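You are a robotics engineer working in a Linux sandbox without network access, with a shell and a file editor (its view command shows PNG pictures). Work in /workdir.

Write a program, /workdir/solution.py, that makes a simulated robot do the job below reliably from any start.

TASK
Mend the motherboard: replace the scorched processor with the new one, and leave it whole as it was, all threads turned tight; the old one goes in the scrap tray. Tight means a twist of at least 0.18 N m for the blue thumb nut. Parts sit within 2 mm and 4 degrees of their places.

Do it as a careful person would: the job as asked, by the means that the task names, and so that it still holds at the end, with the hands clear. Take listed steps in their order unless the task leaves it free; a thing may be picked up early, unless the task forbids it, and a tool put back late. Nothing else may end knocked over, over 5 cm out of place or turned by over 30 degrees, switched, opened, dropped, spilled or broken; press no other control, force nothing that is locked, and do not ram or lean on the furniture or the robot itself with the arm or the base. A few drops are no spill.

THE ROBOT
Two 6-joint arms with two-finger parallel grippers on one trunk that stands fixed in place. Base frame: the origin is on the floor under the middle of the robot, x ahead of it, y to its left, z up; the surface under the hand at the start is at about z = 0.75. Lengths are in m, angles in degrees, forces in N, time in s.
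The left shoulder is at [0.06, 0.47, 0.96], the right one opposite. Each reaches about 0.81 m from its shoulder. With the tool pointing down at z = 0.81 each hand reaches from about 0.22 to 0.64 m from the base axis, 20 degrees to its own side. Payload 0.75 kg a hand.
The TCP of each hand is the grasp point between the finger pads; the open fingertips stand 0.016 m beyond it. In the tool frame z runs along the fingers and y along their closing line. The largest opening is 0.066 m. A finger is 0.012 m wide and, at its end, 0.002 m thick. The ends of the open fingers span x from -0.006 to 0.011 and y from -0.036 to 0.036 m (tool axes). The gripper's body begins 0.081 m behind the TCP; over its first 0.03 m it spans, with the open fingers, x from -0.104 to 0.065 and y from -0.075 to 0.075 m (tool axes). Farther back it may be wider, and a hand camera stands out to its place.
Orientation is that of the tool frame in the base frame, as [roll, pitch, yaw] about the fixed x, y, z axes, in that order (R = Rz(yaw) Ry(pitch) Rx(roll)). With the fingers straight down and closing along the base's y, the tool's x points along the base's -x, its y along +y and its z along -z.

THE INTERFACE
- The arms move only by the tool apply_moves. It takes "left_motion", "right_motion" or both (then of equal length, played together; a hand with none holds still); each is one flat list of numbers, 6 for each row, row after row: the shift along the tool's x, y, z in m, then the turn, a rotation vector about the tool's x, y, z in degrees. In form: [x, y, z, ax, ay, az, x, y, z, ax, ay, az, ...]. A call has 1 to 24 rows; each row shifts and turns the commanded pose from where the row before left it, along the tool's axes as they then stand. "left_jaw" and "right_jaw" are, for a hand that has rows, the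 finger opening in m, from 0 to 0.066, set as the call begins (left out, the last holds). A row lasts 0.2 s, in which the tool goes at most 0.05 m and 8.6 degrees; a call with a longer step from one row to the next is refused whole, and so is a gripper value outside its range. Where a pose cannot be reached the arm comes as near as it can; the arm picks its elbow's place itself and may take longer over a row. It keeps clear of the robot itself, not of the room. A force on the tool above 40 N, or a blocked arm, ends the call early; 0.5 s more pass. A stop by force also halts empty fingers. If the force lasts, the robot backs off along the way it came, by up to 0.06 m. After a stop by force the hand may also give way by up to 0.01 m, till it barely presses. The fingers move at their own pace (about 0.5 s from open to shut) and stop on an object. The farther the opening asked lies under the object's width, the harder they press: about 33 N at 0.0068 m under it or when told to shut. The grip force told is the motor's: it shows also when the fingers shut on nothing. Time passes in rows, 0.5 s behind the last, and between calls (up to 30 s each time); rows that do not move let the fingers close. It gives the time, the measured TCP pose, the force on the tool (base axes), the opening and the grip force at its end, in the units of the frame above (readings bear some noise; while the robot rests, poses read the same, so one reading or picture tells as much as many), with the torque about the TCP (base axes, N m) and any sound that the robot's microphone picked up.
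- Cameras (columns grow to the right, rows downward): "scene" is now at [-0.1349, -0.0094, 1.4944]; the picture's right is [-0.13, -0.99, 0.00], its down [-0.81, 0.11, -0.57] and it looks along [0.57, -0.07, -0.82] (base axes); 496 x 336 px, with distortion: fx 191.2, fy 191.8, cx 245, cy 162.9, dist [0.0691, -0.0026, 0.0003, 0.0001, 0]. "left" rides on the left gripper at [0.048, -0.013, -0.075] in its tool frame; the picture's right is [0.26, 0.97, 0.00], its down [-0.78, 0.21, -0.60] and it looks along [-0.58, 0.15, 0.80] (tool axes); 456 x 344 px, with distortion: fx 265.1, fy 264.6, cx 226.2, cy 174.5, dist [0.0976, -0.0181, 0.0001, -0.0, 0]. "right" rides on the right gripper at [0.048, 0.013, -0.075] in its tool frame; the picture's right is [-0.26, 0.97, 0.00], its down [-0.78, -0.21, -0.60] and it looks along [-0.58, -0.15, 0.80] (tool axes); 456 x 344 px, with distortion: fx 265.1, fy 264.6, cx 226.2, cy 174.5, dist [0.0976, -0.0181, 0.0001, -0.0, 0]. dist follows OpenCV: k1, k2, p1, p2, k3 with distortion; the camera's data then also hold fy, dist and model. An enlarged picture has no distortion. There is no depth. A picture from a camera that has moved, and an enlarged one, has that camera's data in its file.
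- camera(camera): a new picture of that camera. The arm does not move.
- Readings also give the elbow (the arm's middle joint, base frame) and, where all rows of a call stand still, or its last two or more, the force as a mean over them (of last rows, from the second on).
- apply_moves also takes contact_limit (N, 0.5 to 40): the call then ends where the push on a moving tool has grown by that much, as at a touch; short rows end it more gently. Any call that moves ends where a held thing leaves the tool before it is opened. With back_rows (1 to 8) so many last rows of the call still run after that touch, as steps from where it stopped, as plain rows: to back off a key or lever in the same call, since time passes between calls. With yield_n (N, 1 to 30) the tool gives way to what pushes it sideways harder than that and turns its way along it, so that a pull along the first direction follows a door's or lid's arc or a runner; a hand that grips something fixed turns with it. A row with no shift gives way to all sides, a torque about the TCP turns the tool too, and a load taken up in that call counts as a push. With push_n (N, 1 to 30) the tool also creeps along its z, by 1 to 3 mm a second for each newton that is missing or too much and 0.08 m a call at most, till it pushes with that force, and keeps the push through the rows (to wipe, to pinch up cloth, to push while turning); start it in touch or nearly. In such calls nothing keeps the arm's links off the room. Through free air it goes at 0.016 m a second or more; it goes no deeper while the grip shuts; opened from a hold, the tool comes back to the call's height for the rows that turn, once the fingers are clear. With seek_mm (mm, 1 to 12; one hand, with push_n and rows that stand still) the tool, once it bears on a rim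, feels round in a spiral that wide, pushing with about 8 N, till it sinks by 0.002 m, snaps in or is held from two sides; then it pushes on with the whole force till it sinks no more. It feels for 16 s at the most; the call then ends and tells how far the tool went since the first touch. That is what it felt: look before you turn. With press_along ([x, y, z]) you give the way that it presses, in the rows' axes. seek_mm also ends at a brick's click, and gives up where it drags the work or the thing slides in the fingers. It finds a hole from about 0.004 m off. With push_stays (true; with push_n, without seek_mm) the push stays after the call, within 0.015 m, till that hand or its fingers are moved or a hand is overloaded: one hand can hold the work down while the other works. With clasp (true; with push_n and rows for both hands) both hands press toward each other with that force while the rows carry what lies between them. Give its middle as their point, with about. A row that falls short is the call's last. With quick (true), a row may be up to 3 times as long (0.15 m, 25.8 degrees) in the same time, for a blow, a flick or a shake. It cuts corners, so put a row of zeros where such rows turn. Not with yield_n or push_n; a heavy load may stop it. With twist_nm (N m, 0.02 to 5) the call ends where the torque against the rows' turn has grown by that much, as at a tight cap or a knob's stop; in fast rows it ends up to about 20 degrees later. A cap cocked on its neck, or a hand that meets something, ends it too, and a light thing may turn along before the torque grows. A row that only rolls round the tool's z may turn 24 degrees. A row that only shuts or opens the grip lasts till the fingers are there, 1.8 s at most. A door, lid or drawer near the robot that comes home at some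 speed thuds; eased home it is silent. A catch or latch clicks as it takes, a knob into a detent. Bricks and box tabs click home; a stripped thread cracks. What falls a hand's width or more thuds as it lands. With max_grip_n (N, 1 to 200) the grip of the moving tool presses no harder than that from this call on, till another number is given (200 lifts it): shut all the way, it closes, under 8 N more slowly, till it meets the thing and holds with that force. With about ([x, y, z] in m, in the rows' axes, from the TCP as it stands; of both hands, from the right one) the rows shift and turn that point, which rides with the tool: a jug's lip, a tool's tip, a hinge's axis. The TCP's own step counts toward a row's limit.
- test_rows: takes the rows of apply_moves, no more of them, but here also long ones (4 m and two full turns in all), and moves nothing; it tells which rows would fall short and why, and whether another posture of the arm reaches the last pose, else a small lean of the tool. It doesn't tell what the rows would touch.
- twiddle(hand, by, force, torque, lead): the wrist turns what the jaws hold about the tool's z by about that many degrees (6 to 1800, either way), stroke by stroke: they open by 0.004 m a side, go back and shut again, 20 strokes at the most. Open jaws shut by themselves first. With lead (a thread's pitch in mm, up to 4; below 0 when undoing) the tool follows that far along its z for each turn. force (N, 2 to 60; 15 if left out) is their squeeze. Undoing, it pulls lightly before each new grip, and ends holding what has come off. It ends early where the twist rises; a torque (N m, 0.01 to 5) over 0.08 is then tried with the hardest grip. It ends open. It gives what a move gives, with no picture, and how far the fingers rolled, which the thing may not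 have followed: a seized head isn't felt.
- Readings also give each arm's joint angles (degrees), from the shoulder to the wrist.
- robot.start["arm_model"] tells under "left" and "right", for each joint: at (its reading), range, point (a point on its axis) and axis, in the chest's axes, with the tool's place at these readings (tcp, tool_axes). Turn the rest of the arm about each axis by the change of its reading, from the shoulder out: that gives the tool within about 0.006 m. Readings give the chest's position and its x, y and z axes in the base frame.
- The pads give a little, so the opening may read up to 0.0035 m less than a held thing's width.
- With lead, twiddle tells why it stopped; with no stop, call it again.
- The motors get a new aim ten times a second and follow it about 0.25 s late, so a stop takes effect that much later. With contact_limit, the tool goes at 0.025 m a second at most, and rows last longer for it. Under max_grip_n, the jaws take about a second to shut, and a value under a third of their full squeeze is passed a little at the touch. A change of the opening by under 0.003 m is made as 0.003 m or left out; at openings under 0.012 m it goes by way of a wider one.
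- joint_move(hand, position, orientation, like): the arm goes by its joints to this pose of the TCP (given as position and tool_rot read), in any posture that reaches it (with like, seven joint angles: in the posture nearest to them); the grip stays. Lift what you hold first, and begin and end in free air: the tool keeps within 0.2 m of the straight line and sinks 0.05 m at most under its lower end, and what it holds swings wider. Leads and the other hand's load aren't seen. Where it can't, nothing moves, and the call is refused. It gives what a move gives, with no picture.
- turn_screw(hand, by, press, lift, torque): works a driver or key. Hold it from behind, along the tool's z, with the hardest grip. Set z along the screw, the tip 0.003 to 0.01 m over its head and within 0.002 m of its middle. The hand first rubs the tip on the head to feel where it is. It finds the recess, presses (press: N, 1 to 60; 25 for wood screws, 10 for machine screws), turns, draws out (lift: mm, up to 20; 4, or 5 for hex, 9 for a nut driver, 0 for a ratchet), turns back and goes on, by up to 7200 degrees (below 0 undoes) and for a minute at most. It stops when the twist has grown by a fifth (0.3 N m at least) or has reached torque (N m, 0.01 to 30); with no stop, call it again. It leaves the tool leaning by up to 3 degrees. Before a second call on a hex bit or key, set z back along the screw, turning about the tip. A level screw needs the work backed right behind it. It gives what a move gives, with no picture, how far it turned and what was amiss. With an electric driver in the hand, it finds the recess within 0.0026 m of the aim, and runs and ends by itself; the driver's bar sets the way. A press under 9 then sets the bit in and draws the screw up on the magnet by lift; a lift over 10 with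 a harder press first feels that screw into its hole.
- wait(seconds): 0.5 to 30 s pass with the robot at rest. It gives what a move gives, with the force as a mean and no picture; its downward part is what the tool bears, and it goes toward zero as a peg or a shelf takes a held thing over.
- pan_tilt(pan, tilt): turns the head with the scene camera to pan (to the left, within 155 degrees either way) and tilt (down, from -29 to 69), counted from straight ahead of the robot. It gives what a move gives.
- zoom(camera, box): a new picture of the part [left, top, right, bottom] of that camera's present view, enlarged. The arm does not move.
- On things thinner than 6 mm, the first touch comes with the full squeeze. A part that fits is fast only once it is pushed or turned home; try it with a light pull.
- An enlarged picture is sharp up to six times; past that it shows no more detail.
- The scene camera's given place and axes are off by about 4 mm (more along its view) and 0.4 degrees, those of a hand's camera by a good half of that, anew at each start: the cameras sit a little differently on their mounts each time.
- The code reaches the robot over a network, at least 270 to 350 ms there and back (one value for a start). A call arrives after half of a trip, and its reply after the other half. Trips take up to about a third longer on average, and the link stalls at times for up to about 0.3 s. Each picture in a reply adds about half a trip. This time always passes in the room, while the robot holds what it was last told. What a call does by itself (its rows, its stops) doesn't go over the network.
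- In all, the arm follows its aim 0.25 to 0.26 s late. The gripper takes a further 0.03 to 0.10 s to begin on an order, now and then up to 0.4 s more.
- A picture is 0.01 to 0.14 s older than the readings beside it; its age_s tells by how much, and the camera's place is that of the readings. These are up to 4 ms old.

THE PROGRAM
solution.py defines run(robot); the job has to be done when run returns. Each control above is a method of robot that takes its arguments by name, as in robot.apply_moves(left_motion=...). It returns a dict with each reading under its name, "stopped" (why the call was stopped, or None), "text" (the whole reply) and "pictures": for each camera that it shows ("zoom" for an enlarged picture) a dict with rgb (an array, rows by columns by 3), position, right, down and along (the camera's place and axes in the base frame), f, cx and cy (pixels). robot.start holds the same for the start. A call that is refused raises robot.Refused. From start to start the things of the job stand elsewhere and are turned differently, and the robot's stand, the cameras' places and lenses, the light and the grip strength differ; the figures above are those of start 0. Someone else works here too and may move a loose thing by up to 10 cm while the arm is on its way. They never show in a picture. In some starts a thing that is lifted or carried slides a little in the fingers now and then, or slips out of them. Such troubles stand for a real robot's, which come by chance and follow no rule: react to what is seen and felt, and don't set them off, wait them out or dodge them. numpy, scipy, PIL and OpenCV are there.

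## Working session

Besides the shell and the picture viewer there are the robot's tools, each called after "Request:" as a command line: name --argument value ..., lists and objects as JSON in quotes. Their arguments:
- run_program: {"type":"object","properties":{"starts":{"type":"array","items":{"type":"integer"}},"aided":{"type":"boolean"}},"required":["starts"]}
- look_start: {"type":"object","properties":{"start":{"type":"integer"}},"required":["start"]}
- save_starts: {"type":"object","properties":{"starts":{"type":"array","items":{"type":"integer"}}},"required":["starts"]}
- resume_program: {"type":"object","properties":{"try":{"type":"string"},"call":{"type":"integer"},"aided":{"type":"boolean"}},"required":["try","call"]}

Start 0 reads:
time_s: 0.0
left_position: [0.3447, 0.0718, 1.0232]
left_tool_rot: [179.3, -0.6, 179.7]
left_ft_force: [-0.3, 0.3, 0.4]
left_ft_torque: [0.05, -0.03, 0.0]
left_grip_width: 0.0659
left_grip_force: 0.0
left_joint angles: [54.4, 28.1, 0.0, 56.9, 0.1, 95.9, 54.0]
left_elbow: [0.1731, 0.312, 1.197]
right_position: [0.2611, -0.1243, 1.0721]
right_tool_rot: [-179.2, -0.4, -179.8]
right_ft_force: [-1.1, -0.5, -0.5]
right_ft_torque: [0.02, -0.03, -0.02]
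right_grip_width: 0.0659
right_grip_force: 0.1
right_joint angles: [59.8, 8.6, 0.0, 76.8, 0.0, 95.5, 59.6]
right_elbow: [0.112, -0.3802, 1.2479]
chest position: [0.0, -0.0, 0.96]
chest axes: [[1.0, 0.0, 0.0], [0.0, 1.0, 0.0], [0.0, 0.0, 1.0]]
head pan, tilt: [-7.4, 55.1]
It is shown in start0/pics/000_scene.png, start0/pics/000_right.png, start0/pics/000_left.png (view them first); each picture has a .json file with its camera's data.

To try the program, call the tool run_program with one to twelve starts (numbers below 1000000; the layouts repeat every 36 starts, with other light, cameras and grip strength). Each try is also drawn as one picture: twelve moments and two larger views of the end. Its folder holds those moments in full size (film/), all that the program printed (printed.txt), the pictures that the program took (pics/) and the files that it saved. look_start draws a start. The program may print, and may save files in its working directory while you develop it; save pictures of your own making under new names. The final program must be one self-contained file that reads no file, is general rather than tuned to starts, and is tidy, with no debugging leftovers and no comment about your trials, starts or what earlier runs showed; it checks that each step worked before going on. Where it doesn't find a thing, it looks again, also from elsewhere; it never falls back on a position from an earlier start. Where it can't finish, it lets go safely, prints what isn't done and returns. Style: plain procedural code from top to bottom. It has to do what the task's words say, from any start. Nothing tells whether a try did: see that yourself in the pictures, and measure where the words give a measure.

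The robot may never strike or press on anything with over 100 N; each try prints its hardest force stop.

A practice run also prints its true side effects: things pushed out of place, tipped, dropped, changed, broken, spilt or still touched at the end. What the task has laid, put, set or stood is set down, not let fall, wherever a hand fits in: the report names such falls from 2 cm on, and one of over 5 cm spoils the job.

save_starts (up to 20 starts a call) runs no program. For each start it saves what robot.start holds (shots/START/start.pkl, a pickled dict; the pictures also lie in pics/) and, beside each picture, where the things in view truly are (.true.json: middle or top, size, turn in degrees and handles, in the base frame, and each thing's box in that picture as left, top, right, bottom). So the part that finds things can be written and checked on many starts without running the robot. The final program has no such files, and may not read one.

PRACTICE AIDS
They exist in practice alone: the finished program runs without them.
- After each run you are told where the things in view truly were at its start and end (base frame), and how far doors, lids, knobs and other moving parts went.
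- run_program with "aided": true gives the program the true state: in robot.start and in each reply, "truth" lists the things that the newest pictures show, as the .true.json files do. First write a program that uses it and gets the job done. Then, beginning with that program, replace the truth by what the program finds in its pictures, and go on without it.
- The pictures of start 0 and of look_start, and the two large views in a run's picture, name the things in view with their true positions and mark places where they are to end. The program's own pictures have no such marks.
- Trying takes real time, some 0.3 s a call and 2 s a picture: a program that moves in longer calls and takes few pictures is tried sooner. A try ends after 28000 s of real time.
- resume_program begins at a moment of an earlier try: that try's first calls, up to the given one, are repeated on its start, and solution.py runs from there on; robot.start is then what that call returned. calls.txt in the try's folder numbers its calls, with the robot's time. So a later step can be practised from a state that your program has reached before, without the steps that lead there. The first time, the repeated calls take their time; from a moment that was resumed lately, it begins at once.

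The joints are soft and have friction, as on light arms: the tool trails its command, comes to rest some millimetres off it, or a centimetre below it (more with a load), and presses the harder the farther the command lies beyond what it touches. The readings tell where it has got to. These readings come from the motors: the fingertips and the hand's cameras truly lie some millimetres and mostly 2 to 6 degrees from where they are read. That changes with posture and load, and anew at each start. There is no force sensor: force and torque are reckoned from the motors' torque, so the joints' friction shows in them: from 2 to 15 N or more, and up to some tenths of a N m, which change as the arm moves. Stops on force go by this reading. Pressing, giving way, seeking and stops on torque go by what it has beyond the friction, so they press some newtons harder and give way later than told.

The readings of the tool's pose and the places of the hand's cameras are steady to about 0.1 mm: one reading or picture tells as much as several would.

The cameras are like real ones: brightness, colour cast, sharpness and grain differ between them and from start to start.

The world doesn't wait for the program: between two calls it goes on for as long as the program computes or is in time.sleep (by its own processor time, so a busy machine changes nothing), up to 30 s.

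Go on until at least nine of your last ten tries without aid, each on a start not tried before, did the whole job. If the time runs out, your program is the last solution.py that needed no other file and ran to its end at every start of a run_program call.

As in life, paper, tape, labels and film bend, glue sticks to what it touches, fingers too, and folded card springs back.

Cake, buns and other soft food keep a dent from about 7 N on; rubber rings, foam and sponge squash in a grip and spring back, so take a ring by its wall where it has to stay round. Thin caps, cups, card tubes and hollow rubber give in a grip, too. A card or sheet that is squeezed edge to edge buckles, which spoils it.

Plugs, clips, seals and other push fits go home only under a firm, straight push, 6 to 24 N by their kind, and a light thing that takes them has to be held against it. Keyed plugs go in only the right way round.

```bash
cd /workdir; ls -laR . | head -50; for f in start0/pics/*.json; do echo $f; cat $f; echo; done; nproc; free -g; python3 -c "import cv2, numpy, scipy; print(cv2.__version__, numpy.__version__, scipy.__version__)"
```

```text
.:
total 16
drwxr-xr-x  4 agent agent 4096 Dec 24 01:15 .
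drwxr-xr-x 22 root  root  4096 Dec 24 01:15 ..
drwxr-xr-x  2 agent agent 4096 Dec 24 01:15 pics
drwxr-xr-x  3 agent agent 4096 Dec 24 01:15 start0

./pics:
total 8
drwxr-xr-x 2 agent agent 4096 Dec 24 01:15 .
drwxr-xr-x 4 agent agent 4096 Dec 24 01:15 ..

./start0:
total 12
drwxr-xr-x 3 agent agent 4096 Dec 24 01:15 .
drwxr-xr-x 4 agent agent 4096 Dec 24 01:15 ..
drwxr-xr-x 2 agent agent 4096 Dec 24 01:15 pics

./start0/pics:
total 668
drwxr-xr-x 2 agent agent   4096 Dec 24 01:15 .
drwxr-xr-x 3 agent agent   4096 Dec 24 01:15 ..
-rw-r--r-- 1 agent agent    272 Jan  1  1970 000_left.json
-rw-r--r-- 1 agent agent 211081 Jan  1  1970 000_left.png
-rw-r--r-- 1 agent agent    276 Jan  1  1970 000_right.json
-rw-r--r-- 1 agent agent 207513 Jan  1  1970 000_right.png
-rw-r--r-- 1 agent agent    277 Jan  1  1970 000_scene.json
-rw-r--r-- 1 agent agent 239691 Jan  1  1970 000_scene.png
start0/pics/000_left.json
{"position": [0.2981, 0.0592, 1.0997], "right": [-0.251, 0.9679, 0.0132], "down": [0.7818, 0.1946, 0.5923], "along": [0.5708, 0.159, -0.8056], "f": 265.1, "cx": 226.2, "cy": 174.5, "fy": 264.6, "dist": [0.0976, -0.0181, 0.0001, -0.0, 0], "model": "radial", "age_s": 0.025}
start0/pics/000_right.json
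{"position": [0.2141, -0.1109, 1.147], "right": [0.2523, 0.9675, -0.0153], "down": [0.7798, -0.1939, 0.5953], "along": [0.5731, -0.1622, -0.8034], "f": 265.1, "cx": 226.2, "cy": 174.5, "fy": 264.6, "dist": [0.0976, -0.0181, 0.0001, -0.0, 0], "model": "radial", "age_s": 0.038}
start0/pics/000_scene.json
{"position": [-0.1349, -0.0094, 1.4944], "right": [-0.129, -0.9916, 0.0], "down": [-0.8134, 0.1058, -0.572], "along": [0.5672, -0.0738, -0.8202], "f": 191.2, "cx": 245.0, "cy": 162.9, "fy": 191.8, "dist": [0.0691, -0.0026, 0.0003, 0.0001, 0], "model": "radial", "age_s": 0.044}
2
               total        used        free      shared  buff/cache   available
Mem:               3           0           3           0           0           3
Swap:              0           0           0
4.12.0 2.3.5 1.16.1
```

View /workdir/start0/pics/000_scene.png

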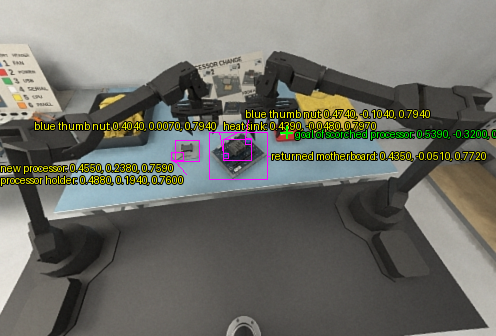

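View /workdir/start0/pics/000_right.png

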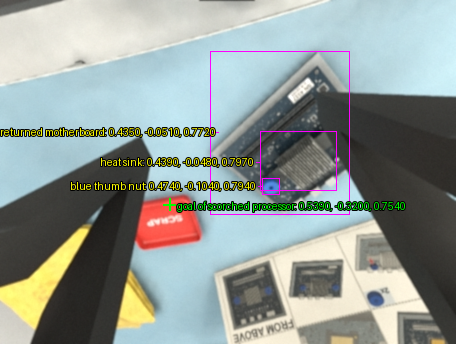

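View /workdir/start0/pics/000_left.png

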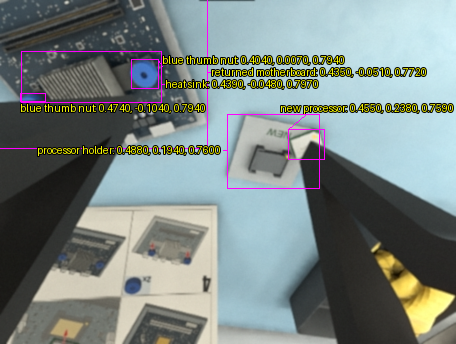

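Request:
save_starts --starts '[0,1,2,3,4,5,6,7,8,9,10,11,12,13,14,15,16,17,18,19]'

```text
shots/0: start.pkl, pics/000_scene.true.json, pics/000_right.true.json, pics/000_left.true.json
shots/1: start.pkl, pics/000_scene.true.json, pics/000_right.true.json, pics/000_left.true.json
shots/2: start.pkl, pics/000_scene.true.json, pics/000_right.true.json, pics/000_left.true.json
shots/3: start.pkl, pics/000_scene.true.json, pics/000_right.true.json, pics/000_left.true.json
shots/4: start.pkl, pics/000_scene.true.json, pics/000_right.true.json, pics/000_left.true.json
shots/5: start.pkl, pics/000_scene.true.json, pics/000_right.true.json, pics/000_left.true.json
shots/6: start.pkl, pics/000_scene.true.json, pics/000_right.true.json, pics/000_left.true.json
shots/7: start.pkl, pics/000_scene.true.json, pics/000_right.true.json, pics/000_left.true.json
shots/8: start.pkl, pics/000_scene.true.json, pics/000_right.true.json, pics/000_left.true.json
shots/9: start.pkl, pics/000_scene.true.json, pics/000_right.true.json, pics/000_left.true.json
shots/10: start.pkl, pics/000_scene.true.json, pics/000_right.true.json, pics/000_left.true.json
shots/11: start.pkl, pics/000_scene.true.json, pics/000_right.true.json, pics/000_left.true.json
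shots/12: start.pkl, pics/000_scene.true.json, pics/000_right.true.json, pics/000_left.true.json
shots/13: start.pkl, pics/000_scene.true.json, pics/000_right.true.json, pics/000_left.true.json
shots/14: start.pkl, pics/000_scene.true.json, pics/000_right.true.json, pics/000_left.true.json
shots/15: start.pkl, pics/000_scene.true.json, pics/000_right.true.json, pics/000_left.true.json
shots/16: start.pkl, pics/000_scene.true.json, pics/000_right.true.json, pics/000_left.true.json
shots/17: start.pkl, pics/000_scene.true.json, pics/000_right.true.json, pics/000_left.true.json
shots/18: start.pkl, pics/000_scene.true.json, pics/000_right.true.json, pics/000_left.true.json
shots/19: start.pkl, pics/000_scene.true.json, pics/000_right.true.json, pics/000_left.true.json
```

Request:
look_start --start 1

```text
time_s: 0.0
left_position: [0.3427, 0.082, 1.0205]
left_tool_rot: [179.2, -0.6, 179.7]
left_ft_force: [0.4, -0.1, 0.1]
left_ft_torque: [0.0, -0.01, -0.01]
left_grip_width: 0.0659
left_grip_force: 0.0
left_joint angles: [53.9, 25.8, 0.0, 61.2, 0.1, 94.1, 53.6]
left_elbow: [0.168, 0.3211, 1.204]
right_position: [0.3409, -0.2416, 1.0698]
right_tool_rot: [-179.5, -0.6, -179.8]
right_ft_force: [-0.6, -0.3, -0.2]
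right_ft_torque: [0.01, -0.02, 0.03]
right_grip_width: 0.0659
right_grip_force: 0.1
right_joint angles: [39.1, 1.0, 0.0, 86.9, 0.0, 92.9, 38.9]
right_elbow: [0.11, -0.429, 1.259]
chest position: [-0.0, 0.0002, 0.96]
chest axes: [[1.0, 0.0, 0.0], [0.0, 1.0, 0.0], [0.0, 0.0, 1.0]]
head pan, tilt: [-12.8, 44.3]
pictures: runs/002_start1/pics/000_scene.png, runs/002_start1/pics/000_right.png, runs/002_start1/pics/000_left.png
```

```bash
cd /workdir; cat shots/0/pics/000_scene.true.json; echo; cat shots/1/pics/000_scene.true.json; echo; python3 -c "
import pickle
d=pickle.load(open('shots/0/start.pkl','rb'))
for k,v in d.items():
    if k=='pictures':
        for c,p in v.items(): print(c,{kk:(vv if kk!='rgb' else vv.shape) for kk,vv in p.items()})
    else: print(k,v)
"
```

```text
{"time_s": 0.0, "things": [{"name": "returned motherboard", "centre": [0.435, -0.051, 0.772], "size": [0.21, 0.19, 0.044], "yaw": -58.0, "tilt": 0, "foot_top_z": [0.75, 0.794], "box": [209, 132, 267, 179]}, {"name": "new processor", "centre": [0.455, 0.238, 0.759], "size": [0.045, 0.038, 0.005], "yaw": -51.0, "tilt": 0, "foot_top_z": [0.757, 0.762], "box": [171, 152, 183, 160]}, {"name": "heat sink", "centre": [0.439, -0.048, 0.797], "size": [0.154, 0.054, 0.035], "yaw": -58.0, "tilt": 0, "foot_top_z": [0.779, 0.814], "box": [223, 139, 251, 160]}, {"name": "blue thumb nut", "centre": [0.404, 0.007, 0.794], "size": [0.025, 0.025, 0.015], "yaw": -58.0, "tilt": 0, "foot_top_z": [0.786, 0.801], "box": [223, 153, 228, 158]}, {"name": "blue thumb nut", "centre": [0.474, -0.104, 0.794], "size": [0.025, 0.025, 0.015], "yaw": -58.0, "tilt": 0, "foot_top_z": [0.786, 0.801], "box": [245, 138, 251, 144]}, {"name": "scrap tray", "top": [0.539, -0.32, 0.754], "size": [0.124, 0.104], "yaw": -92.0}, {"name": "processor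 holder", "centre": [0.488, 0.194, 0.76], "size": [0.11, 0.11, 0.02], "yaw": -88.0, "tilt": 0, "foot_top_z": [0.75, 0.77], "box": [175, 140, 199, 161]}]}
{"time_s": 0.0, "things": [{"name": "returned motherboard", "centre": [0.428, -0.093, 0.772], "size": [0.21, 0.19, 0.044], "yaw": -79.0, "tilt": 0, "foot_top_z": [0.75, 0.794], "box": [198, 177, 270, 236]}, {"name": "new processor", "centre": [0.479, 0.147, 0.762], "size": [0.045, 0.038, 0.005], "yaw": 70.0, "tilt": 25, "foot_top_z": [0.75, 0.775], "box": [156, 201, 172, 207]}, {"name": "heat sink", "centre": [0.433, -0.092, 0.797], "size": [0.154, 0.054, 0.035], "yaw": -79.0, "tilt": 0, "foot_top_z": [0.779, 0.814], "box": [212, 184, 252, 207]}, {"name": "blue thumb nut", "centre": [0.42, -0.027, 0.794], "size": [0.025, 0.025, 0.015], "yaw": -79.0, "tilt": 0, "foot_top_z": [0.786, 0.801], "box": [210, 198, 218, 205]}, {"name": "blue thumb nut", "centre": [0.445, -0.157, 0.794], "size": [0.025, 0.025, 0.015], "yaw": -79.0, "tilt": 0, "foot_top_z": [0.786, 0.801], "box": [245, 186, 252, 193]}, {"name": "scrap tray", "top": [0.494, -0.322, 0.754], "size": [0.124, 0.104], "yaw": -71.0}, {"name": "processor holder", "centre": [0.425, 0.15, 0.76], "size": [0.11, 0.11, 0.02], "yaw": -87.0, "tilt": 0, "foot_top_z": [0.75, 0.77], "box": [148, 201, 182, 236]}, {"name": "scrap tray", "centre": [0.494, -0.322, 0.761], "size": [0.13, 0.11, 0.022], "yaw": -71.0, "tilt": 0, "foot_top_z": [0.75, 0.772], "box": [265, 164, 307, 195]}, {"name": "processor change leaflet", "centre": [0.699, -0.069, 0.883], "size": [0.42, 0.193, 0.265], "yaw": -91.0, "tilt": 0, "foot_top_z": [0.75, 1.015], "box": [151, 89, 268, 179]}]}
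stopped None
text time_s: 0.0
left_position: [0.3447, 0.0718, 1.0232]
left_tool_rot: [179.3, -0.6, 179.7]
left_ft_force: [-0.3, 0.3, 0.4]
left_ft_torque: [0.05, -0.03, 0.0]
left_grip_width: 0.0659
left_grip_force: 0.0
left_joint angles: [54.4, 28.1, 0.0, 56.9, 0.1, 95.9, 54.0]
left_elbow: [0.1731, 0.312, 1.197]
right_position: [0.2611, -0.1243, 1.0721]
right_tool_rot: [-179.2, -0.4, -179.8]
right_ft_force: [-1.1, -0.5, -0.5]
right_ft_torque: [0.02, -0.03, -0.02]
right_grip_width: 0.0659
right_grip_force: 0.1
right_joint angles: [59.8, 8.6, 0.0, 76.8, 0.0, 95.5, 59.6]
right_elbow: [0.112, -0.3802, 1.2479]
chest position: [0.0, -0.0, 0.96]
chest axes: [[1.0, 0.0, 0.0], [0.0, 1.0, 0.0], [0.0, 0.0, 1.0]]
head pan, tilt: [-7.4, 55.1]
time_s 0.0
left_position [0.3447, 0.0718, 1.0232]
left_tool_rot [179.3, -0.6, 179.7]
left_ft_force [-0.3, 0.3, 0.4]
left_ft_torque [0.05, -0.03, 0.0]
left_grip_width 0.0659
left_grip_force 0.0
left_joint angles [54.4, 28.1, 0.0, 56.9, 0.1, 95.9, 54.0]
left_elbow [0.1731, 0.312, 1.197]
right_position [0.2611, -0.1243, 1.0721]
right_tool_rot [-179.2, -0.4, -179.8]
right_ft_force [-1.1, -0.5, -0.5]
right_ft_torque [0.02, -0.03, -0.02]
right_grip_width 0.0659
right_grip_force 0.1
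right_joint angles [59.8, 8.6, 0.0, 76.8, 0.0, 95.5, 59.6]
right_elbow [0.112, -0.3802, 1.2479]
chest position [0.0, -0.0, 0.96]
chest axes [[1.0, 0.0, 0.0], [0.0, 1.0, 0.0], [0.0, 0.0, 1.0]]
head pan, tilt [-7.4, 55.1]
scene {'position': array([-0.1349, -0.0094,  1.4944]), 'right': array([-0.129 , -0.9916,  0.    ]), 'down': array([-0.8134,  0.1058, -0.572 ]), 'along': array([ 0.5672, -0.0738, -0.8202]), 'f': 191.2, 'cx': 245.0, 'cy': 162.9, 'fy': 191.8, 'dist': array([ 0.0691, -0.0026,  0.0003,  0.0001,  0.    ]), 'model': 'radial', 'age_s': 0.044, 'rgb': (336, 496, 3)}
right {'position': array([ 0.2141, -0.1109,  1.147 ]), 'right': array([ 0.2523,  0.9675, -0.0153]), 'down': array([ 0.7798, -0.1939,  0.5953]), 'along': array([ 0.5731, -0.1622, -0.8034]), 'f': 265.1, 'cx': 226.2, 'cy': 174.5, 'fy': 264.6, 'dist': array([ 0.0976, -0.0181,  0.0001, -0.    ,  0.    ]), 'model': 'radial', 'age_s': 0.038, 'rgb': (344, 456, 3)}
left {'position': array([0.2981, 0.0592, 1.0997]), 'right': array([-0.251 ,  0.9679,  0.0132]), 'down': array([0.7818, 0.1946, 0.5923]), 'along': array([ 0.5708,  0.159 , -0.8056]), 'f': 265.1, 'cx': 226.2, 'cy': 174.5, 'fy': 264.6, 'dist': array([ 0.0976, -0.0181,  0.0001, -0.    ,  0.    ]), 'model': 'radial', 'age_s': 0.025, 'rgb': (344, 456, 3)}
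arm_model {'left': {'at': [54.4, 28.11, 0.0, 56.86, 0.08, 95.95, 54.04], 'range': [[-175.0, 175.0], [-104.0, 70.0], [0.0, 0.0], [2.0, 178.0], [-175.0, 175.0], [-105.0, 126.0], [-175.0, 175.0]], 'point': [[0.06, 0.47, -0.0481], [0.06, 0.47, 0.0], [0.06, 0.47, 0.0], [0.1729, 0.3124, 0.2365], [0.2889, 0.1504, 0.2541], [0.3468, 0.0694, 0.2628], [0.3458, 0.0707, 0.1581]], 'axis': [[0.0, 0.0, -1.0], [0.8131, 0.5822, 0.0], [0.0, 0.0, 0.0], [0.8131, 0.5822, 0.0], [-0.5799, 0.81, -0.0877], [0.8131, 0.5821, -0.0013], [0.0104, -0.0123, 0.9999]], 'slides': [False, False, False, False, False, False, False], 'tcp': [0.3448, 0.0718, 0.0631], 'tool_axes': [[-0.9999, 0.0056, 0.0097], [0.0057, 0.9999, 0.0123], [-0.0096, 0.0123, -0.9999]]}, 'right': {'at': [59.84, 8.61, 0.0, 76.8, -0.04, 95.45, 59.6], 'range': [[-175.0, 175.0], [-104.0, 70.0], [0.0, 0.0], [2.0, 178.0], [-175.0, 175.0], [-105.0, 126.0], [-175.0, 175.0]], 'point': [[0.06, -0.47, -0.048], [0.06, -0.47, 0.0], [0.06, -0.47, 0.0], [0.1122, -0.3802, 0.2877], [0.2123, -0.2079, 0.3037], [0.2624, -0.1217, 0.3117], [0.2617, -0.1231, 0.207]], 'axis': [[0.0, 0.0, 1.0], [-0.8646, 0.5024, 0.0], [0.0, 0.0, 0.0], [-0.8646, 0.5024, 0.0], [0.5008, 0.8618, 0.08], [-0.8646, 0.5025, -0.0006], [-0.007, -0.0133, -0.9999]], 'slides': [False, False, False, False, False, False, False], 'tcp': [0.2611, -0.1243, 0.112], 'tool_axes': [[-1.0, -0.0034, 0.0063], [-0.0034, 0.9999, -0.0133], [-0.0062, -0.0133, -0.9999]]}}
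```

Request:
save_starts --starts '[20,21,22,23,24,25,26,27,28,29,30,31,32,33,34,35]'

```text
shots/20: start.pkl, pics/000_scene.true.json, pics/000_right.true.json, pics/000_left.true.json
shots/21: start.pkl, pics/000_scene.true.json, pics/000_right.true.json, pics/000_left.true.json
shots/22: start.pkl, pics/000_scene.true.json, pics/000_right.true.json, pics/000_left.true.json
shots/23: start.pkl, pics/000_scene.true.json, pics/000_right.true.json, pics/000_left.true.json
shots/24: start.pkl, pics/000_scene.true.json, pics/000_right.true.json, pics/000_left.true.json
shots/25: start.pkl, pics/000_scene.true.json, pics/000_right.true.json, pics/000_left.true.json
shots/26: start.pkl, pics/000_scene.true.json, pics/000_right.true.json, pics/000_left.true.json
shots/27: start.pkl, pics/000_scene.true.json, pics/000_right.true.json, pics/000_left.true.json
shots/28: start.pkl, pics/000_scene.true.json, pics/000_right.true.json, pics/000_left.true.json
shots/29: start.pkl, pics/000_scene.true.json, pics/000_right.true.json, pics/000_left.true.json
shots/30: start.pkl, pics/000_scene.true.json, pics/000_right.true.json, pics/000_left.true.json
shots/31: start.pkl, pics/000_scene.true.json, pics/000_right.true.json, pics/000_left.true.json
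shots/32: start.pkl, pics/000_scene.true.json, pics/000_right.true.json, pics/000_left.true.json
shots/33: start.pkl, pics/000_scene.true.json, pics/000_right.true.json, pics/000_left.true.json
shots/34: start.pkl, pics/000_scene.true.json, pics/000_right.true.json, pics/000_left.true.json
shots/35: start.pkl, pics/000_scene.true.json, pics/000_right.true.json, pics/000_left.true.json
```

```bash
cd /workdir; cat > summ.py <<'E'
import json,pickle
for s in range(36):
    T={}
    for c in ['scene','left','right']:
        for t in json.load(open(f'shots/{s}/pics/000_{c}.true.json'))['things']:
            k=(t['name'],tuple(t.get('centre',t.get('top'))))
            T[k]=t
    d=pickle.load(open(f'shots/{s}/start.pkl','rb'))
    print('==',s,d['left_position'],d['right_position'],d['head pan, tilt'],d['chest position'],d['pictures']['scene']['position'])
    for k,t in T.items():
        if 'nut' in t['name'] or 'sink' in t['name'] or 'top' in t: continue
        print('   ',t['name'],k[1],t['size'],t['yaw'],t.get('tilt'),t.get('foot_top_z'))
E
python3 summ.py
```

```text
== 0 [0.3447, 0.0718, 1.0232] [0.2611, -0.1243, 1.0721] [-7.4, 55.1] [0.0, -0.0, 0.96] [-0.1349 -0.0094  1.4944]
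    returned motherboard (0.435, -0.051, 0.772) [0.21, 0.19, 0.044] -58.0 0 [0.75, 0.794]
    new processor (0.455, 0.238, 0.759) [0.045, 0.038, 0.005] -51.0 0 [0.757, 0.762]
    processor holder (0.488, 0.194, 0.76) [0.11, 0.11, 0.02] -88.0 0 [0.75, 0.77]
== 1 [0.3427, 0.082, 1.0205] [0.3409, -0.2416, 1.0698] [-12.8, 44.3] [-0.0, 0.0002, 0.96] [-0.1263 -0.0183  1.5092]
    returned motherboard (0.428, -0.093, 0.772) [0.21, 0.19, 0.044] -79.0 0 [0.75, 0.794]
    new processor (0.479, 0.147, 0.762) [0.045, 0.038, 0.005] 70.0 25 [0.75, 0.775]
    processor holder (0.425, 0.15, 0.76) [0.11, 0.11, 0.02] -87.0 0 [0.75, 0.77]
    scrap tray (0.494, -0.322, 0.761) [0.13, 0.11, 0.022] -71.0 0 [0.75, 0.772]
    processor change leaflet (0.699, -0.069, 0.883) [0.42, 0.193, 0.265] -91.0 0 [0.75, 1.015]
== 2 [0.402, 0.2688, 0.997] [0.2824, -0.0586, 1.0589] [8.2, 48.3] [0.0001, -0.0, 0.9601] [-0.1285  0.0112  1.5034]
    returned motherboard (0.445, 0.105, 0.772) [0.21, 0.19, 0.044] -60.0 0 [0.75, 0.794]
    new processor (0.465, 0.374, 0.759) [0.045, 0.038, 0.005] 102.0 15 [0.75, 0.767]
    processor holder (0.484, 0.317, 0.76) [0.11, 0.11, 0.02] -87.0 0 [0.75, 0.77]
    scrap tray (0.541, -0.119, 0.761) [0.13, 0.11, 0.022] -88.0 0 [0.75, 0.772]
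    processor change leaflet (0.759, 0.104, 0.883) [0.42, 0.193, 0.265] -81.0 0 [0.75, 1.015]
== 3 [0.3856, 0.159, 0.9642] [0.3779, -0.1747, 0.9971] [-0.2, 44.1] [0.0, 0.0001, 0.96] [-1.2420e-01 -4.0000e-04  1.5094e+00]
    returned motherboard (0.374, -0.033, 0.772) [0.21, 0.19, 0.044] -78.0 0 [0.75, 0.794]
    new processor (0.352, 0.175, 0.759) [0.045, 0.038, 0.005] 90.0 0 [0.757, 0.762]
    processor holder (0.401, 0.2, 0.76) [0.11, 0.11, 0.02] -95.0 0 [0.75, 0.77]
    scrap tray (0.411, -0.261, 0.761) [0.13, 0.11, 0.022] -63.0 0 [0.75, 0.772]
    processor change leaflet (0.665, -0.128, 0.883) [0.42, 0.193, 0.265] -79.0 0 [0.75, 1.015]
== 4 [0.3582, 0.2144, 1.0066] [0.3482, -0.0533, 0.9628] [18.4, 52.4] [-0.0, -0.0001, 0.96] [-0.1353  0.0238  1.4979]
    returned motherboard (0.413, 0.104, 0.772) [0.21, 0.19, 0.044] -51.0 0 [0.75, 0.794]
    new processor (0.485, 0.312, 0.757) [0.045, 0.038, 0.005] 90.0 12 [0.75, 0.764]
    scrap tray (0.483, -0.155, 0.761) [0.13, 0.11, 0.022] -109.0 0 [0.75, 0.772]
    processor holder (0.411, 0.339, 0.76) [0.11, 0.11, 0.02] -76.0 0 [0.75, 0.77]
    processor change leaflet (0.709, 0.146, 0.883) [0.42, 0.193, 0.265] -92.0 0 [0.75, 1.015]
== 5 [0.3197, 0.148, 1.028] [0.3402, -0.091, 1.0171] [6.9, 50.3] [0.0001, 0.0001, 0.96] [-0.13    0.0094  1.5008]
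    returned motherboard (0.404, 0.051, 0.772) [0.21, 0.19, 0.044] -82.0 0 [0.75, 0.794]
    new processor (0.476, 0.241, 0.769) [0.045, 0.038, 0.005] 97.0 24 [0.756, 0.781]
    processor holder (0.479, 0.275, 0.76) [0.11, 0.11, 0.02] -97.0 0 [0.75, 0.77]
    scrap tray (0.524, -0.206, 0.761) [0.13, 0.11, 0.022] -75.0 0 [0.75, 0.772]
== 6 [0.3278, 0.1301, 1.034] [0.3391, -0.2437, 1.0641] [-7.8, 48.1] [-0.0002, -0.0001, 0.96] [-0.1282 -0.0108  1.5038]
    returned motherboard (0.485, -0.069, 0.772) [0.21, 0.19, 0.044] -100.0 0 [0.75, 0.794]
    new processor (0.446, 0.247, 0.759) [0.045, 0.038, 0.005] -81.0 0 [0.757, 0.762]
    processor holder (0.46, 0.187, 0.76) [0.11, 0.11, 0.02] -103.0 0 [0.75, 0.77]
    scrap tray (0.517, -0.32, 0.761) [0.13, 0.11, 0.022] -103.0 0 [0.75, 0.772]
== 7 [0.3698, 0.1932, 1.0067] [0.2738, -0.0912, 1.0816] [-5.4, 58.1] [0.0001, -0.0, 0.96] [-0.1379 -0.0066  1.4908]
    returned motherboard (0.391, 0.01, 0.772) [0.21, 0.19, 0.044] -90.0 0 [0.75, 0.794]
    new processor (0.417, 0.256, 0.759) [0.045, 0.038, 0.005] -29.0 0 [0.757, 0.762]
    processor holder (0.447, 0.301, 0.76) [0.11, 0.11, 0.02] -102.0 0 [0.75, 0.77]
    scrap tray (0.463, -0.208, 0.761) [0.13, 0.11, 0.022] -96.0 0 [0.75, 0.772]
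    processor change leaflet (0.705, -0.057, 0.883) [0.42, 0.193, 0.265] -79.0 0 [0.75, 1.015]
== 8 [0.3119, 0.1664, 1.0698] [0.3246, -0.1373, 1.0436] [4.5, 60.6] [0.0002, -0.0001, 0.9599] [-0.1406  0.0053  1.4878]
    returned motherboard (0.407, 0.029, 0.772) [0.21, 0.19, 0.044] -61.0 0 [0.75, 0.794]
    new processor (0.405, 0.284, 0.766) [0.045, 0.038, 0.005] -176.0 24 [0.756, 0.777]
    processor holder (0.426, 0.247, 0.76) [0.11, 0.11, 0.02] -82.0 0 [0.75, 0.77]
    scrap tray (0.519, -0.257, 0.761) [0.13, 0.11, 0.022] -79.0 0 [0.75, 0.772]
== 9 [0.3212, 0.1468, 1.054] [0.3314, -0.1197, 1.0245] [14.1, 47.2] [-0.0001, -0.0, 0.9601] [-0.1291  0.0196  1.505 ]
    returned motherboard (0.407, 0.029, 0.772) [0.21, 0.19, 0.044] -89.0 0 [0.75, 0.794]
    new processor (0.438, 0.248, 0.759) [0.045, 0.038, 0.005] 162.0 0 [0.757, 0.762]
    scrap tray (0.531, -0.192, 0.761) [0.13, 0.11, 0.022] -97.0 0 [0.75, 0.772]
    processor holder (0.457, 0.297, 0.76) [0.11, 0.11, 0.02] -81.0 0 [0.75, 0.77]
== 10 [0.4303, 0.2701, 1.0189] [0.347, -0.062, 1.0045] [-4.7, 50.8] [-0.0002, 0.0001, 0.9601] [-0.1302 -0.0063  1.5001]
    returned motherboard (0.389, 0.099, 0.772) [0.21, 0.19, 0.044] -73.0 0 [0.75, 0.794]
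    new processor (0.551, 0.366, 0.765) [0.045, 0.038, 0.005] -55.0 26 [0.75, 0.779]
    processor holder (0.506, 0.337, 0.76) [0.11, 0.11, 0.02] -88.0 0 [0.75, 0.77]
    scrap tray (0.566, -0.133, 0.761) [0.13, 0.11, 0.022] -99.0 0 [0.75, 0.772]
    processor change leaflet (0.776, 0.199, 0.883) [0.42, 0.193, 0.265] -80.0 0 [0.75, 1.015]
== 11 [0.2849, 0.0464, 1.0588] [0.4238, -0.3317, 1.0268] [-26.6, 57.6] [-0.0001, 0.0002, 0.9599] [-0.1445 -0.0314  1.4913]
    returned motherboard (0.529, -0.114, 0.772) [0.21, 0.19, 0.044] -81.0 0 [0.75, 0.794]
    new processor (0.481, 0.084, 0.759) [0.045, 0.038, 0.005] 130.0 0 [0.757, 0.762]
    scrap tray (0.577, -0.345, 0.761) [0.13, 0.11, 0.022] -104.0 0 [0.75, 0.772]
    processor holder (0.516, 0.091, 0.76) [0.11, 0.11, 0.02] -73.0 0 [0.75, 0.77]
== 12 [0.3287, 0.1278, 1.0419] [0.3763, -0.18, 0.9964] [17.5, 59.7] [-0.0001, 0.0001, 0.9599] [-0.1426  0.0203  1.4888]
    returned motherboard (0.424, 0.023, 0.772) [0.21, 0.19, 0.044] -64.0 0 [0.75, 0.794]
    new processor (0.413, 0.195, 0.759) [0.045, 0.038, 0.005] 100.0 0 [0.757, 0.762]
    scrap tray (0.485, -0.212, 0.761) [0.13, 0.11, 0.022] -72.0 0 [0.75, 0.772]
    processor holder (0.405, 0.247, 0.76) [0.11, 0.11, 0.02] -83.0 0 [0.75, 0.77]
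    processor change leaflet (0.703, 0.002, 0.883) [0.42, 0.193, 0.265] -96.0 0 [0.75, 1.015]
== 13 [0.2646, 0.1176, 1.0728] [0.3281, -0.13, 1.0191] [-15.7, 46.2] [-0.0001, -0.0002, 0.96] [-0.1288 -0.022   1.5065]
    returned motherboard (0.415, -0.029, 0.772) [0.21, 0.19, 0.044] -115.0 0 [0.75, 0.794]
    new processor (0.458, 0.233, 0.759) [0.045, 0.038, 0.005] -160.0 0 [0.757, 0.762]
    scrap tray (0.529, -0.271, 0.761) [0.13, 0.11, 0.022] -80.0 0 [0.75, 0.772]
    processor holder (0.475, 0.185, 0.76) [0.11, 0.11, 0.02] -81.0 0 [0.75, 0.77]
== 14 [0.338, 0.0987, 0.9908] [0.3892, -0.1484, 0.9645] [-7.5, 49.4] [0.0, 0.0001, 0.9601] [-0.1293 -0.0103  1.5021]
    returned motherboard (0.425, -0.02, 0.772) [0.21, 0.19, 0.044] -78.0 0 [0.75, 0.794]
    new processor (0.392, 0.207, 0.757) [0.045, 0.038, 0.005] 69.0 13 [0.75, 0.765]
    scrap tray (0.482, -0.251, 0.761) [0.13, 0.11, 0.022] -102.0 0 [0.75, 0.772]
    processor holder (0.457, 0.214, 0.76) [0.11, 0.11, 0.02] -98.0 0 [0.75, 0.77]
    processor change leaflet (0.716, -0.091, 0.883) [0.42, 0.193, 0.265] -100.0 0 [0.75, 1.015]
== 15 [0.3335, 0.1136, 1.0322] [0.2759, -0.0838, 0.9645] [4.1, 55.0] [-0.0001, 0.0, 0.96] [-0.1344  0.0053  1.4946]
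    returned motherboard (0.395, 0.018, 0.772) [0.21, 0.19, 0.044] -98.0 0 [0.75, 0.794]
    new processor (0.486, 0.191, 0.762) [0.045, 0.038, 0.005] 59.0 23 [0.748, 0.775]
    processor holder (0.45, 0.239, 0.76) [0.11, 0.11, 0.02] -86.0 0 [0.75, 0.77]
    scrap tray (0.486, -0.248, 0.761) [0.13, 0.11, 0.022] -82.0 0 [0.75, 0.772]
    processor change leaflet (0.698, 0.116, 0.883) [0.42, 0.193, 0.265] -107.0 0 [0.75, 1.015]
== 16 [0.3171, 0.1557, 1.0663] [0.3152, -0.1593, 1.0721] [9.3, 55.7] [-0.0001, -0.0002, 0.9598] [-0.1358  0.0116  1.4938]
    returned motherboard (0.397, -0.008, 0.772) [0.21, 0.19, 0.044] -102.0 0 [0.75, 0.794]
    new processor (0.539, 0.207, 0.765) [0.045, 0.038, 0.005] -35.0 27 [0.75, 0.78]
    processor holder (0.495, 0.195, 0.76) [0.11, 0.11, 0.02] -90.0 0 [0.75, 0.77]
    scrap tray (0.558, -0.232, 0.761) [0.13, 0.11, 0.022] -92.0 0 [0.75, 0.772]
== 17 [0.2595, 0.1274, 1.0884] [0.3992, -0.1186, 0.9637] [-15.5, 49.1] [-0.0003, -0.0001, 0.96] [-0.1312 -0.021   1.5025]
    returned motherboard (0.415, 0.04, 0.772) [0.21, 0.19, 0.044] -106.0 0 [0.75, 0.794]
    new processor (0.478, 0.213, 0.764) [0.045, 0.038, 0.005] 39.0 25 [0.75, 0.779]
    scrap tray (0.464, -0.26, 0.761) [0.13, 0.11, 0.022] -106.0 0 [0.75, 0.772]
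    processor change leaflet (0.715, 0.073, 0.883) [0.42, 0.193, 0.265] -74.0 0 [0.75, 1.015]
    processor holder (0.434, 0.245, 0.76) [0.11, 0.11, 0.02] -94.0 0 [0.75, 0.77]
== 18 [0.4189, 0.2815, 1.0145] [0.3487, -0.0508, 1.0083] [4.6, 48.7] [0.0001, -0.0, 0.9599] [-0.1283  0.0063  1.503 ]
    returned motherboard (0.415, 0.082, 0.772) [0.21, 0.19, 0.044] -120.0 0 [0.75, 0.794]
    new processor (0.43, 0.317, 0.759) [0.045, 0.038, 0.005] -114.0 0 [0.757, 0.762]
    processor holder (0.473, 0.299, 0.76) [0.11, 0.11, 0.02] -97.0 0 [0.75, 0.77]
    scrap tray (0.528, -0.192, 0.761) [0.13, 0.11, 0.022] -108.0 0 [0.75, 0.772]
    processor change leaflet (0.757, 0.077, 0.883) [0.42, 0.193, 0.265] -86.0 0 [0.75, 1.015]
== 19 [0.3182, 0.1536, 1.0626] [0.334, -0.1133, 1.0524] [4.8, 50.8] [0.0, 0.0, 0.96] [-0.1303  0.0064  1.5001]
    returned motherboard (0.377, 0.037, 0.772) [0.21, 0.19, 0.044] -93.0 0 [0.75, 0.794]
    new processor (0.528, 0.265, 0.771) [0.045, 0.038, 0.005] 137.0 30 [0.755, 0.788]
    scrap tray (0.534, -0.168, 0.761) [0.13, 0.11, 0.022] -74.0 0 [0.75, 0.772]
    processor holder (0.495, 0.267, 0.76) [0.11, 0.11, 0.02] -83.0 0 [0.75, 0.77]
== 20 [0.4436, 0.326, 1.0184] [0.2837, -0.0499, 1.0559] [-1.9, 60.0] [-0.0001, 0.0001, 0.9599] [-0.1398 -0.0022  1.4886]
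    returned motherboard (0.376, 0.086, 0.772) [0.21, 0.19, 0.044] -93.0 0 [0.75, 0.794]
    new processor (0.512, 0.269, 0.759) [0.045, 0.038, 0.005] -110.0 0 [0.757, 0.762]
    processor holder (0.458, 0.294, 0.76) [0.11, 0.11, 0.02] -77.0 0 [0.75, 0.77]
    scrap tray (0.515, -0.132, 0.761) [0.13, 0.11, 0.022] -101.0 0 [0.75, 0.772]
    processor change leaflet (0.719, 0.056, 0.883) [0.42, 0.193, 0.265] -90.0 0 [0.75, 1.015]Traceback (most recent call last):
  File "/workdir/summ.py", line 12, in <module>
    print('   ',t['name'],k[1],t['size'],t['yaw'],t.get('tilt'),t.get('foot_top_z'))
                               ~^^^^^^^^
KeyError: 'size'
```

```bash
cd /workdir; sed -i "s/t\['size'\],t\['yaw'\]/t.get('size'),t.get('yaw')/; s/range(36)/range(21,36)/" summ.py; python3 summ.py; cat shots/21/pics/000_scene.true.json
```

```text
== 21 [0.3059, 0.1766, 1.0614] [0.3334, -0.1143, 0.9914] [15.2, 45.9] [-0.0, 0.0, 0.96] [-0.1284  0.0213  1.507 ]
    returned motherboard (0.495, 0.064, 0.772) [0.21, 0.19, 0.044] -115.0 0 [0.75, 0.794]
    new processor (0.482, 0.314, 0.771) [0.045, 0.038, 0.005] -169.0 6 [0.767, 0.776]
    scrap tray (0.555, -0.202, 0.761) [0.13, 0.11, 0.022] -103.0 0 [0.75, 0.772]
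    processor holder (0.485, 0.302, 0.76) [0.11, 0.11, 0.02] -93.0 0 [0.75, 0.77]
== 22 [0.3136, 0.1621, 1.0547] [0.2717, -0.0966, 1.0556] [6.3, 40.5] [-0.0001, -0.0001, 0.96] [-0.1219  0.0094  1.5148]
    returned motherboard (0.413, 0.02, 0.772) [0.21, 0.19, 0.044] -92.0 0 [0.75, 0.794]
    new processor (0.383, 0.183, 0.758) [0.045, 0.038, 0.005] 45.0 11 [0.75, 0.766]
    processor holder (0.45, 0.221, 0.76) [0.11, 0.11, 0.02] -96.0 0 [0.75, 0.77]
    scrap tray (0.489, -0.223, 0.761) [0.13, 0.11, 0.022] -96.0 0 [0.75, 0.772]
== 23 [0.3644, 0.2045, 1.0356] [0.2713, -0.0989, 1.06] [-0.5, 55.1] [-0.0, 0.0001, 0.9601] [-1.3430e-01 -6.0000e-04  1.4945e+00]
    returned motherboard (0.43, 0.01, 0.772) [0.21, 0.19, 0.044] -63.0 0 [0.75, 0.794]
    new processor (0.493, 0.208, 0.767) [0.045, 0.038, 0.005] -80.0 24 [0.755, 0.779]
    processor holder (0.488, 0.246, 0.76) [0.11, 0.11, 0.02] -89.0 0 [0.75, 0.77]
    scrap tray (0.521, -0.213, 0.761) [0.13, 0.11, 0.022] -95.0 0 [0.75, 0.772]
== 24 [0.4284, 0.3401, 0.9898] [0.2839, -0.0485, 1.0498] [-4.9, 61.6] [-0.0001, 0.0001, 0.9602] [-0.1418 -0.0056  1.4867]
    returned motherboard (0.42, 0.135, 0.772) [0.21, 0.19, 0.044] -69.0 0 [0.75, 0.794]
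    new processor (0.41, 0.312, 0.766) [0.045, 0.038, 0.005] -78.0 24 [0.755, 0.778]
    processor holder (0.407, 0.353, 0.76) [0.11, 0.11, 0.02] -73.0 0 [0.75, 0.77]
    scrap tray (0.471, -0.12, 0.761) [0.13, 0.11, 0.022] -129.0 0 [0.75, 0.772]
    processor change leaflet (0.724, 0.085, 0.883) [0.42, 0.193, 0.265] -90.0 0 [0.75, 1.015]
== 25 [0.2745, 0.0884, 1.0615] [0.2624, -0.121, 1.0945] [-5.9, 57.5] [-0.0, 0.0001, 0.9601] [-0.1373 -0.0071  1.4915]
    returned motherboard (0.468, -0.04, 0.772) [0.21, 0.19, 0.044] -85.0 0 [0.75, 0.794]
    new processor (0.495, 0.14, 0.772) [0.045, 0.038, 0.005] -102.0 0 [0.77, 0.774]
    processor holder (0.494, 0.163, 0.76) [0.11, 0.11, 0.02] -102.0 0 [0.75, 0.77]
== 26 [0.3126, 0.1651, 1.0515] [0.3271, -0.1318, 1.06] [-5.6, 47.1] [-0.0002, -0.0001, 0.9601] [-0.1269 -0.0079  1.5052]
    returned motherboard (0.4, 0.018, 0.772) [0.21, 0.19, 0.044] -82.0 0 [0.75, 0.794]
    new processor (0.4, 0.236, 0.759) [0.045, 0.038, 0.005] 38.0 0 [0.757, 0.762]
    processor holder (0.443, 0.245, 0.76) [0.11, 0.11, 0.02] -91.0 0 [0.75, 0.77]
    scrap tray (0.464, -0.231, 0.761) [0.13, 0.11, 0.022] -73.0 0 [0.75, 0.772]
    processor change leaflet (0.708, 0.117, 0.883) [0.42, 0.193, 0.265] -108.0 0 [0.75, 1.015]
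== 27 [0.3268, 0.1337, 1.0324] [0.3335, -0.1133, 1.0236] [4.1, 47.6] [0.0, 0.0, 0.96] [-0.1272  0.0057  1.5044]
    returned motherboard (0.41, 0.008, 0.772) [0.21, 0.19, 0.044] -95.0 0 [0.75, 0.794]
    new processor (0.541, 0.257, 0.758) [0.045, 0.038, 0.005] 70.0 12 [0.75, 0.766]
    processor holder (0.503, 0.198, 0.76) [0.11, 0.11, 0.02] -95.0 0 [0.75, 0.77]
    scrap tray (0.544, -0.287, 0.761) [0.13, 0.11, 0.022] -87.0 0 [0.75, 0.772]
== 28 [0.3214, 0.1462, 1.0093] [0.3175, -0.1535, 1.0447] [11.9, 58.1] [0.0001, -0.0, 0.9599] [-0.139   0.0143  1.4908]
    returned motherboard (0.368, -0.009, 0.772) [0.21, 0.19, 0.044] -86.0 0 [0.75, 0.794]
    new processor (0.439, 0.257, 0.764) [0.045, 0.038, 0.005] -158.0 24 [0.75, 0.778]
    processor holder (0.388, 0.249, 0.76) [0.11, 0.11, 0.02] -102.0 0 [0.75, 0.77]
    scrap tray (0.411, -0.222, 0.761) [0.13, 0.11, 0.022] -86.0 0 [0.75, 0.772]
    processor change leaflet (0.65, -0.109, 0.883) [0.42, 0.193, 0.265] -72.0 0 [0.75, 1.015]
== 29 [0.3253, 0.1375, 1.0101] [0.381, -0.1674, 0.9648] [10.2, 60.0] [-0.0001, -0.0002, 0.9599] [-0.1409  0.0119  1.4885]
    returned motherboard (0.393, -0.021, 0.772) [0.21, 0.19, 0.044] -103.0 0 [0.75, 0.794]
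    new processor (0.528, 0.212, 0.77) [0.045, 0.038, 0.005] 43.0 24 [0.756, 0.784]
    scrap tray (0.555, -0.264, 0.761) [0.13, 0.11, 0.022] -97.0 0 [0.75, 0.772]
    processor holder (0.502, 0.182, 0.76) [0.11, 0.11, 0.02] -92.0 0 [0.75, 0.77]
    processor change leaflet (0.748, 0.018, 0.883) [0.42, 0.193, 0.265] -92.0 0 [0.75, 1.015]
== 30 [0.3755, 0.1808, 0.9947] [0.3233, -0.1414, 1.0634] [-14.0, 56.8] [0.0001, -0.0001, 0.9599] [-0.1383 -0.0172  1.4923]
    returned motherboard (0.447, -0.025, 0.772) [0.21, 0.19, 0.044] -111.0 0 [0.75, 0.794]
    new processor (0.493, 0.245, 0.763) [0.045, 0.038, 0.005] -81.0 23 [0.75, 0.776]
    processor holder (0.498, 0.193, 0.76) [0.11, 0.11, 0.02] -106.0 0 [0.75, 0.77]
    scrap tray (0.532, -0.271, 0.761) [0.13, 0.11, 0.022] -82.0 0 [0.75, 0.772]
== 31 [0.3199, 0.1502, 1.0542] [0.312, -0.1653, 1.0849] [9.9, 57.7] [0.0001, 0.0, 0.96] [-0.1381  0.012   1.4912]
    returned motherboard (0.401, -0.022, 0.772) [0.21, 0.19, 0.044] -87.0 0 [0.75, 0.794]
    new processor (0.471, 0.295, 0.759) [0.045, 0.038, 0.005] 4.0 0 [0.757, 0.762]
    processor holder (0.444, 0.25, 0.76) [0.11, 0.11, 0.02] -105.0 0 [0.75, 0.77]
    scrap tray (0.471, -0.256, 0.761) [0.13, 0.11, 0.022] -69.0 0 [0.75, 0.772]
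== 32 [0.3956, 0.2315, 1.025] [0.2723, -0.0946, 1.0794] [18.2, 54.8] [-0.0001, -0.0, 0.9601] [-0.1377  0.0229  1.4948]
    returned motherboard (0.454, 0.064, 0.772) [0.21, 0.19, 0.044] -87.0 0 [0.75, 0.794]
    new processor (0.471, 0.248, 0.757) [0.045, 0.038, 0.005] 179.0 11 [0.75, 0.765]
    processor holder (0.503, 0.305, 0.76) [0.11, 0.11, 0.02] -114.0 0 [0.75, 0.77]
    processor change leaflet (0.75, 0.075, 0.883) [0.42, 0.193, 0.265] -102.0 0 [0.75, 1.015]
    scrap tray (0.527, -0.212, 0.761) [0.13, 0.11, 0.022] -99.0 0 [0.75, 0.772]
== 33 [0.4018, 0.3624, 1.0567] [0.3493, -0.0412, 0.9632] [-6.2, 63.3] [-0.0001, 0.0001, 0.9601] [-0.1441 -0.0068  1.4846]
    returned motherboard (0.399, 0.124, 0.772) [0.21, 0.19, 0.044] -108.0 0 [0.75, 0.794]
    new processor (0.356, 0.32, 0.759) [0.045, 0.038, 0.005] -148.0 0 [0.757, 0.762]
    scrap tray (0.443, -0.138, 0.761) [0.13, 0.11, 0.022] -106.0 0 [0.75, 0.772]
    processor holder (0.399, 0.344, 0.76) [0.11, 0.11, 0.02] -92.0 0 [0.75, 0.77]
    processor change leaflet (0.678, 0.062, 0.883) [0.42, 0.193, 0.265] -82.0 0 [0.75, 1.015]
== 34 [0.3433, 0.0783, 0.9634] [0.3696, -0.1934, 1.0025] [-16.9, 59.0] [-0.0, -0.0001, 0.96] [-0.1416 -0.0199  1.4896]
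    returned motherboard (0.368, -0.056, 0.772) [0.21, 0.19, 0.044] -84.0 0 [0.75, 0.794]
    new processor (0.514, 0.238, 0.759) [0.045, 0.038, 0.005] 69.0 18 [0.75, 0.769]
    processor holder (0.476, 0.193, 0.76) [0.11, 0.11, 0.02] -112.0 0 [0.75, 0.77]
    scrap tray (0.551, -0.275, 0.761) [0.13, 0.11, 0.022] -104.0 0 [0.75, 0.772]
    processor change leaflet (0.771, 0.086, 0.883) [0.42, 0.193, 0.265] -94.0 0 [0.75, 1.015]
== 35 [0.3314, 0.1213, 1.0167] [0.2641, -0.1166, 1.0657] [5.2, 44.6] [-0.0001, 0.0, 0.96] [-0.1249  0.0074  1.5087]
    returned motherboard (0.398, 0.012, 0.772) [0.21, 0.19, 0.044] -99.0 0 [0.75, 0.794]
    new processor (0.417, 0.224, 0.769) [0.045, 0.038, 0.005] 138.0 24 [0.756, 0.782]
    processor holder (0.43, 0.255, 0.76) [0.11, 0.11, 0.02] -105.0 0 [0.75, 0.77]
    scrap tray (0.493, -0.233, 0.761) [0.13, 0.11, 0.022] -95.0 0 [0.75, 0.772]
    processor change leaflet (0.711, 0.129, 0.883) [0.42, 0.193, 0.265] -109.0 0 [0.75, 1.015]
{"time_s": 0.0, "things": [{"name": "returned motherboard", "centre": [0.495, 0.064, 0.772], "size": [0.21, 0.19, 0.044], "yaw": -115.0, "tilt": 0, "foot_top_z": [0.75, 0.794], "box": [241, 156, 318, 218]}, {"name": "new processor", "centre": [0.482, 0.314, 0.771], "size": [0.045, 0.038, 0.005], "yaw": -169.0, "tilt": 6, "foot_top_z": [0.767, 0.776], "box": [208, 166, 220, 176]}, {"name": "heat sink", "centre": [0.5, 0.062, 0.797], "size": [0.154, 0.054, 0.035], "yaw": -115.0, "tilt": 0, "foot_top_z": [0.779, 0.814], "box": [262, 165, 301, 192]}, {"name": "blue thumb nut", "centre": [0.528, 0.122, 0.794], "size": [0.025, 0.025, 0.015], "yaw": -115.0, "tilt": 0, "foot_top_z": [0.786, 0.801], "box": [263, 164, 270, 171]}, {"name": "blue thumb nut", "centre": [0.471, 0.003, 0.794], "size": [0.025, 0.025, 0.015],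 "yaw": -115.0, "tilt": 0, "foot_top_z": [0.786, 0.801], "box": [293, 182, 301, 190]}, {"name": "scrap tray", "top": [0.555, -0.202, 0.754], "size": [0.124, 0.104], "yaw": -103.0}, {"name": "scrap tray", "centre": [0.555, -0.202, 0.761], "size": [0.13, 0.11, 0.022], "yaw": -103.0, "tilt": 0, "foot_top_z": [0.75, 0.772], "box": [334, 169, 377, 204]}, {"name": "processor holder", "centre": [0.485, 0.302, 0.76], "size": [0.11, 0.11, 0.02], "yaw": -93.0, "tilt": 0, "foot_top_z": [0.75, 0.77], "box": [199, 160, 236, 188]}]}
```

```bash
cd /workdir; cat > solution.py <<'E'
import numpy as np
def run(robot):
    r=robot.joint_move(hand='left',position=[0.25,0.55,1.05],orientation=[180,0,180]); print(r['text'])
    r=robot.joint_move(hand='right',position=[0.25,-0.55,1.05],orientation=[180,0,180]); print(r['text'])
    r=robot.pan_tilt(pan=-4,tilt=45); print(r['text']); print(r['pictures'].keys())
    r=robot.camera(camera='scene'); p=r['pictures']['scene']
    def proj(P):
        d=np.array(P)-p['position']; z=d@p['along']
        return p['cx']+p['f']*(d@p['right'])/z, p['cy']+p['f']*(d@p['down'])/z
    for P,w in [((0.699,-0.069,0.883),65),((0.699,0.03,0.94),35),((0.699,-0.17,0.94),35),((0.67,0.03,0.82),35),((0.67,-0.17,0.82),35),((0.428,-0.093,0.772),40),((0.425,0.15,0.76),35),((0.494,-0.322,0.76),35)]:
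        u,v=proj(P)
        r=robot.zoom(camera='scene',box=[int(u-w),int(v-w*0.7),int(u+w),int(v+w*0.7)])
        print(r['text']); print({k:(v if k!='rgb' else v.shape) for k,v in r['pictures']['zoom'].items()})
E
```

```text
(no output)
```

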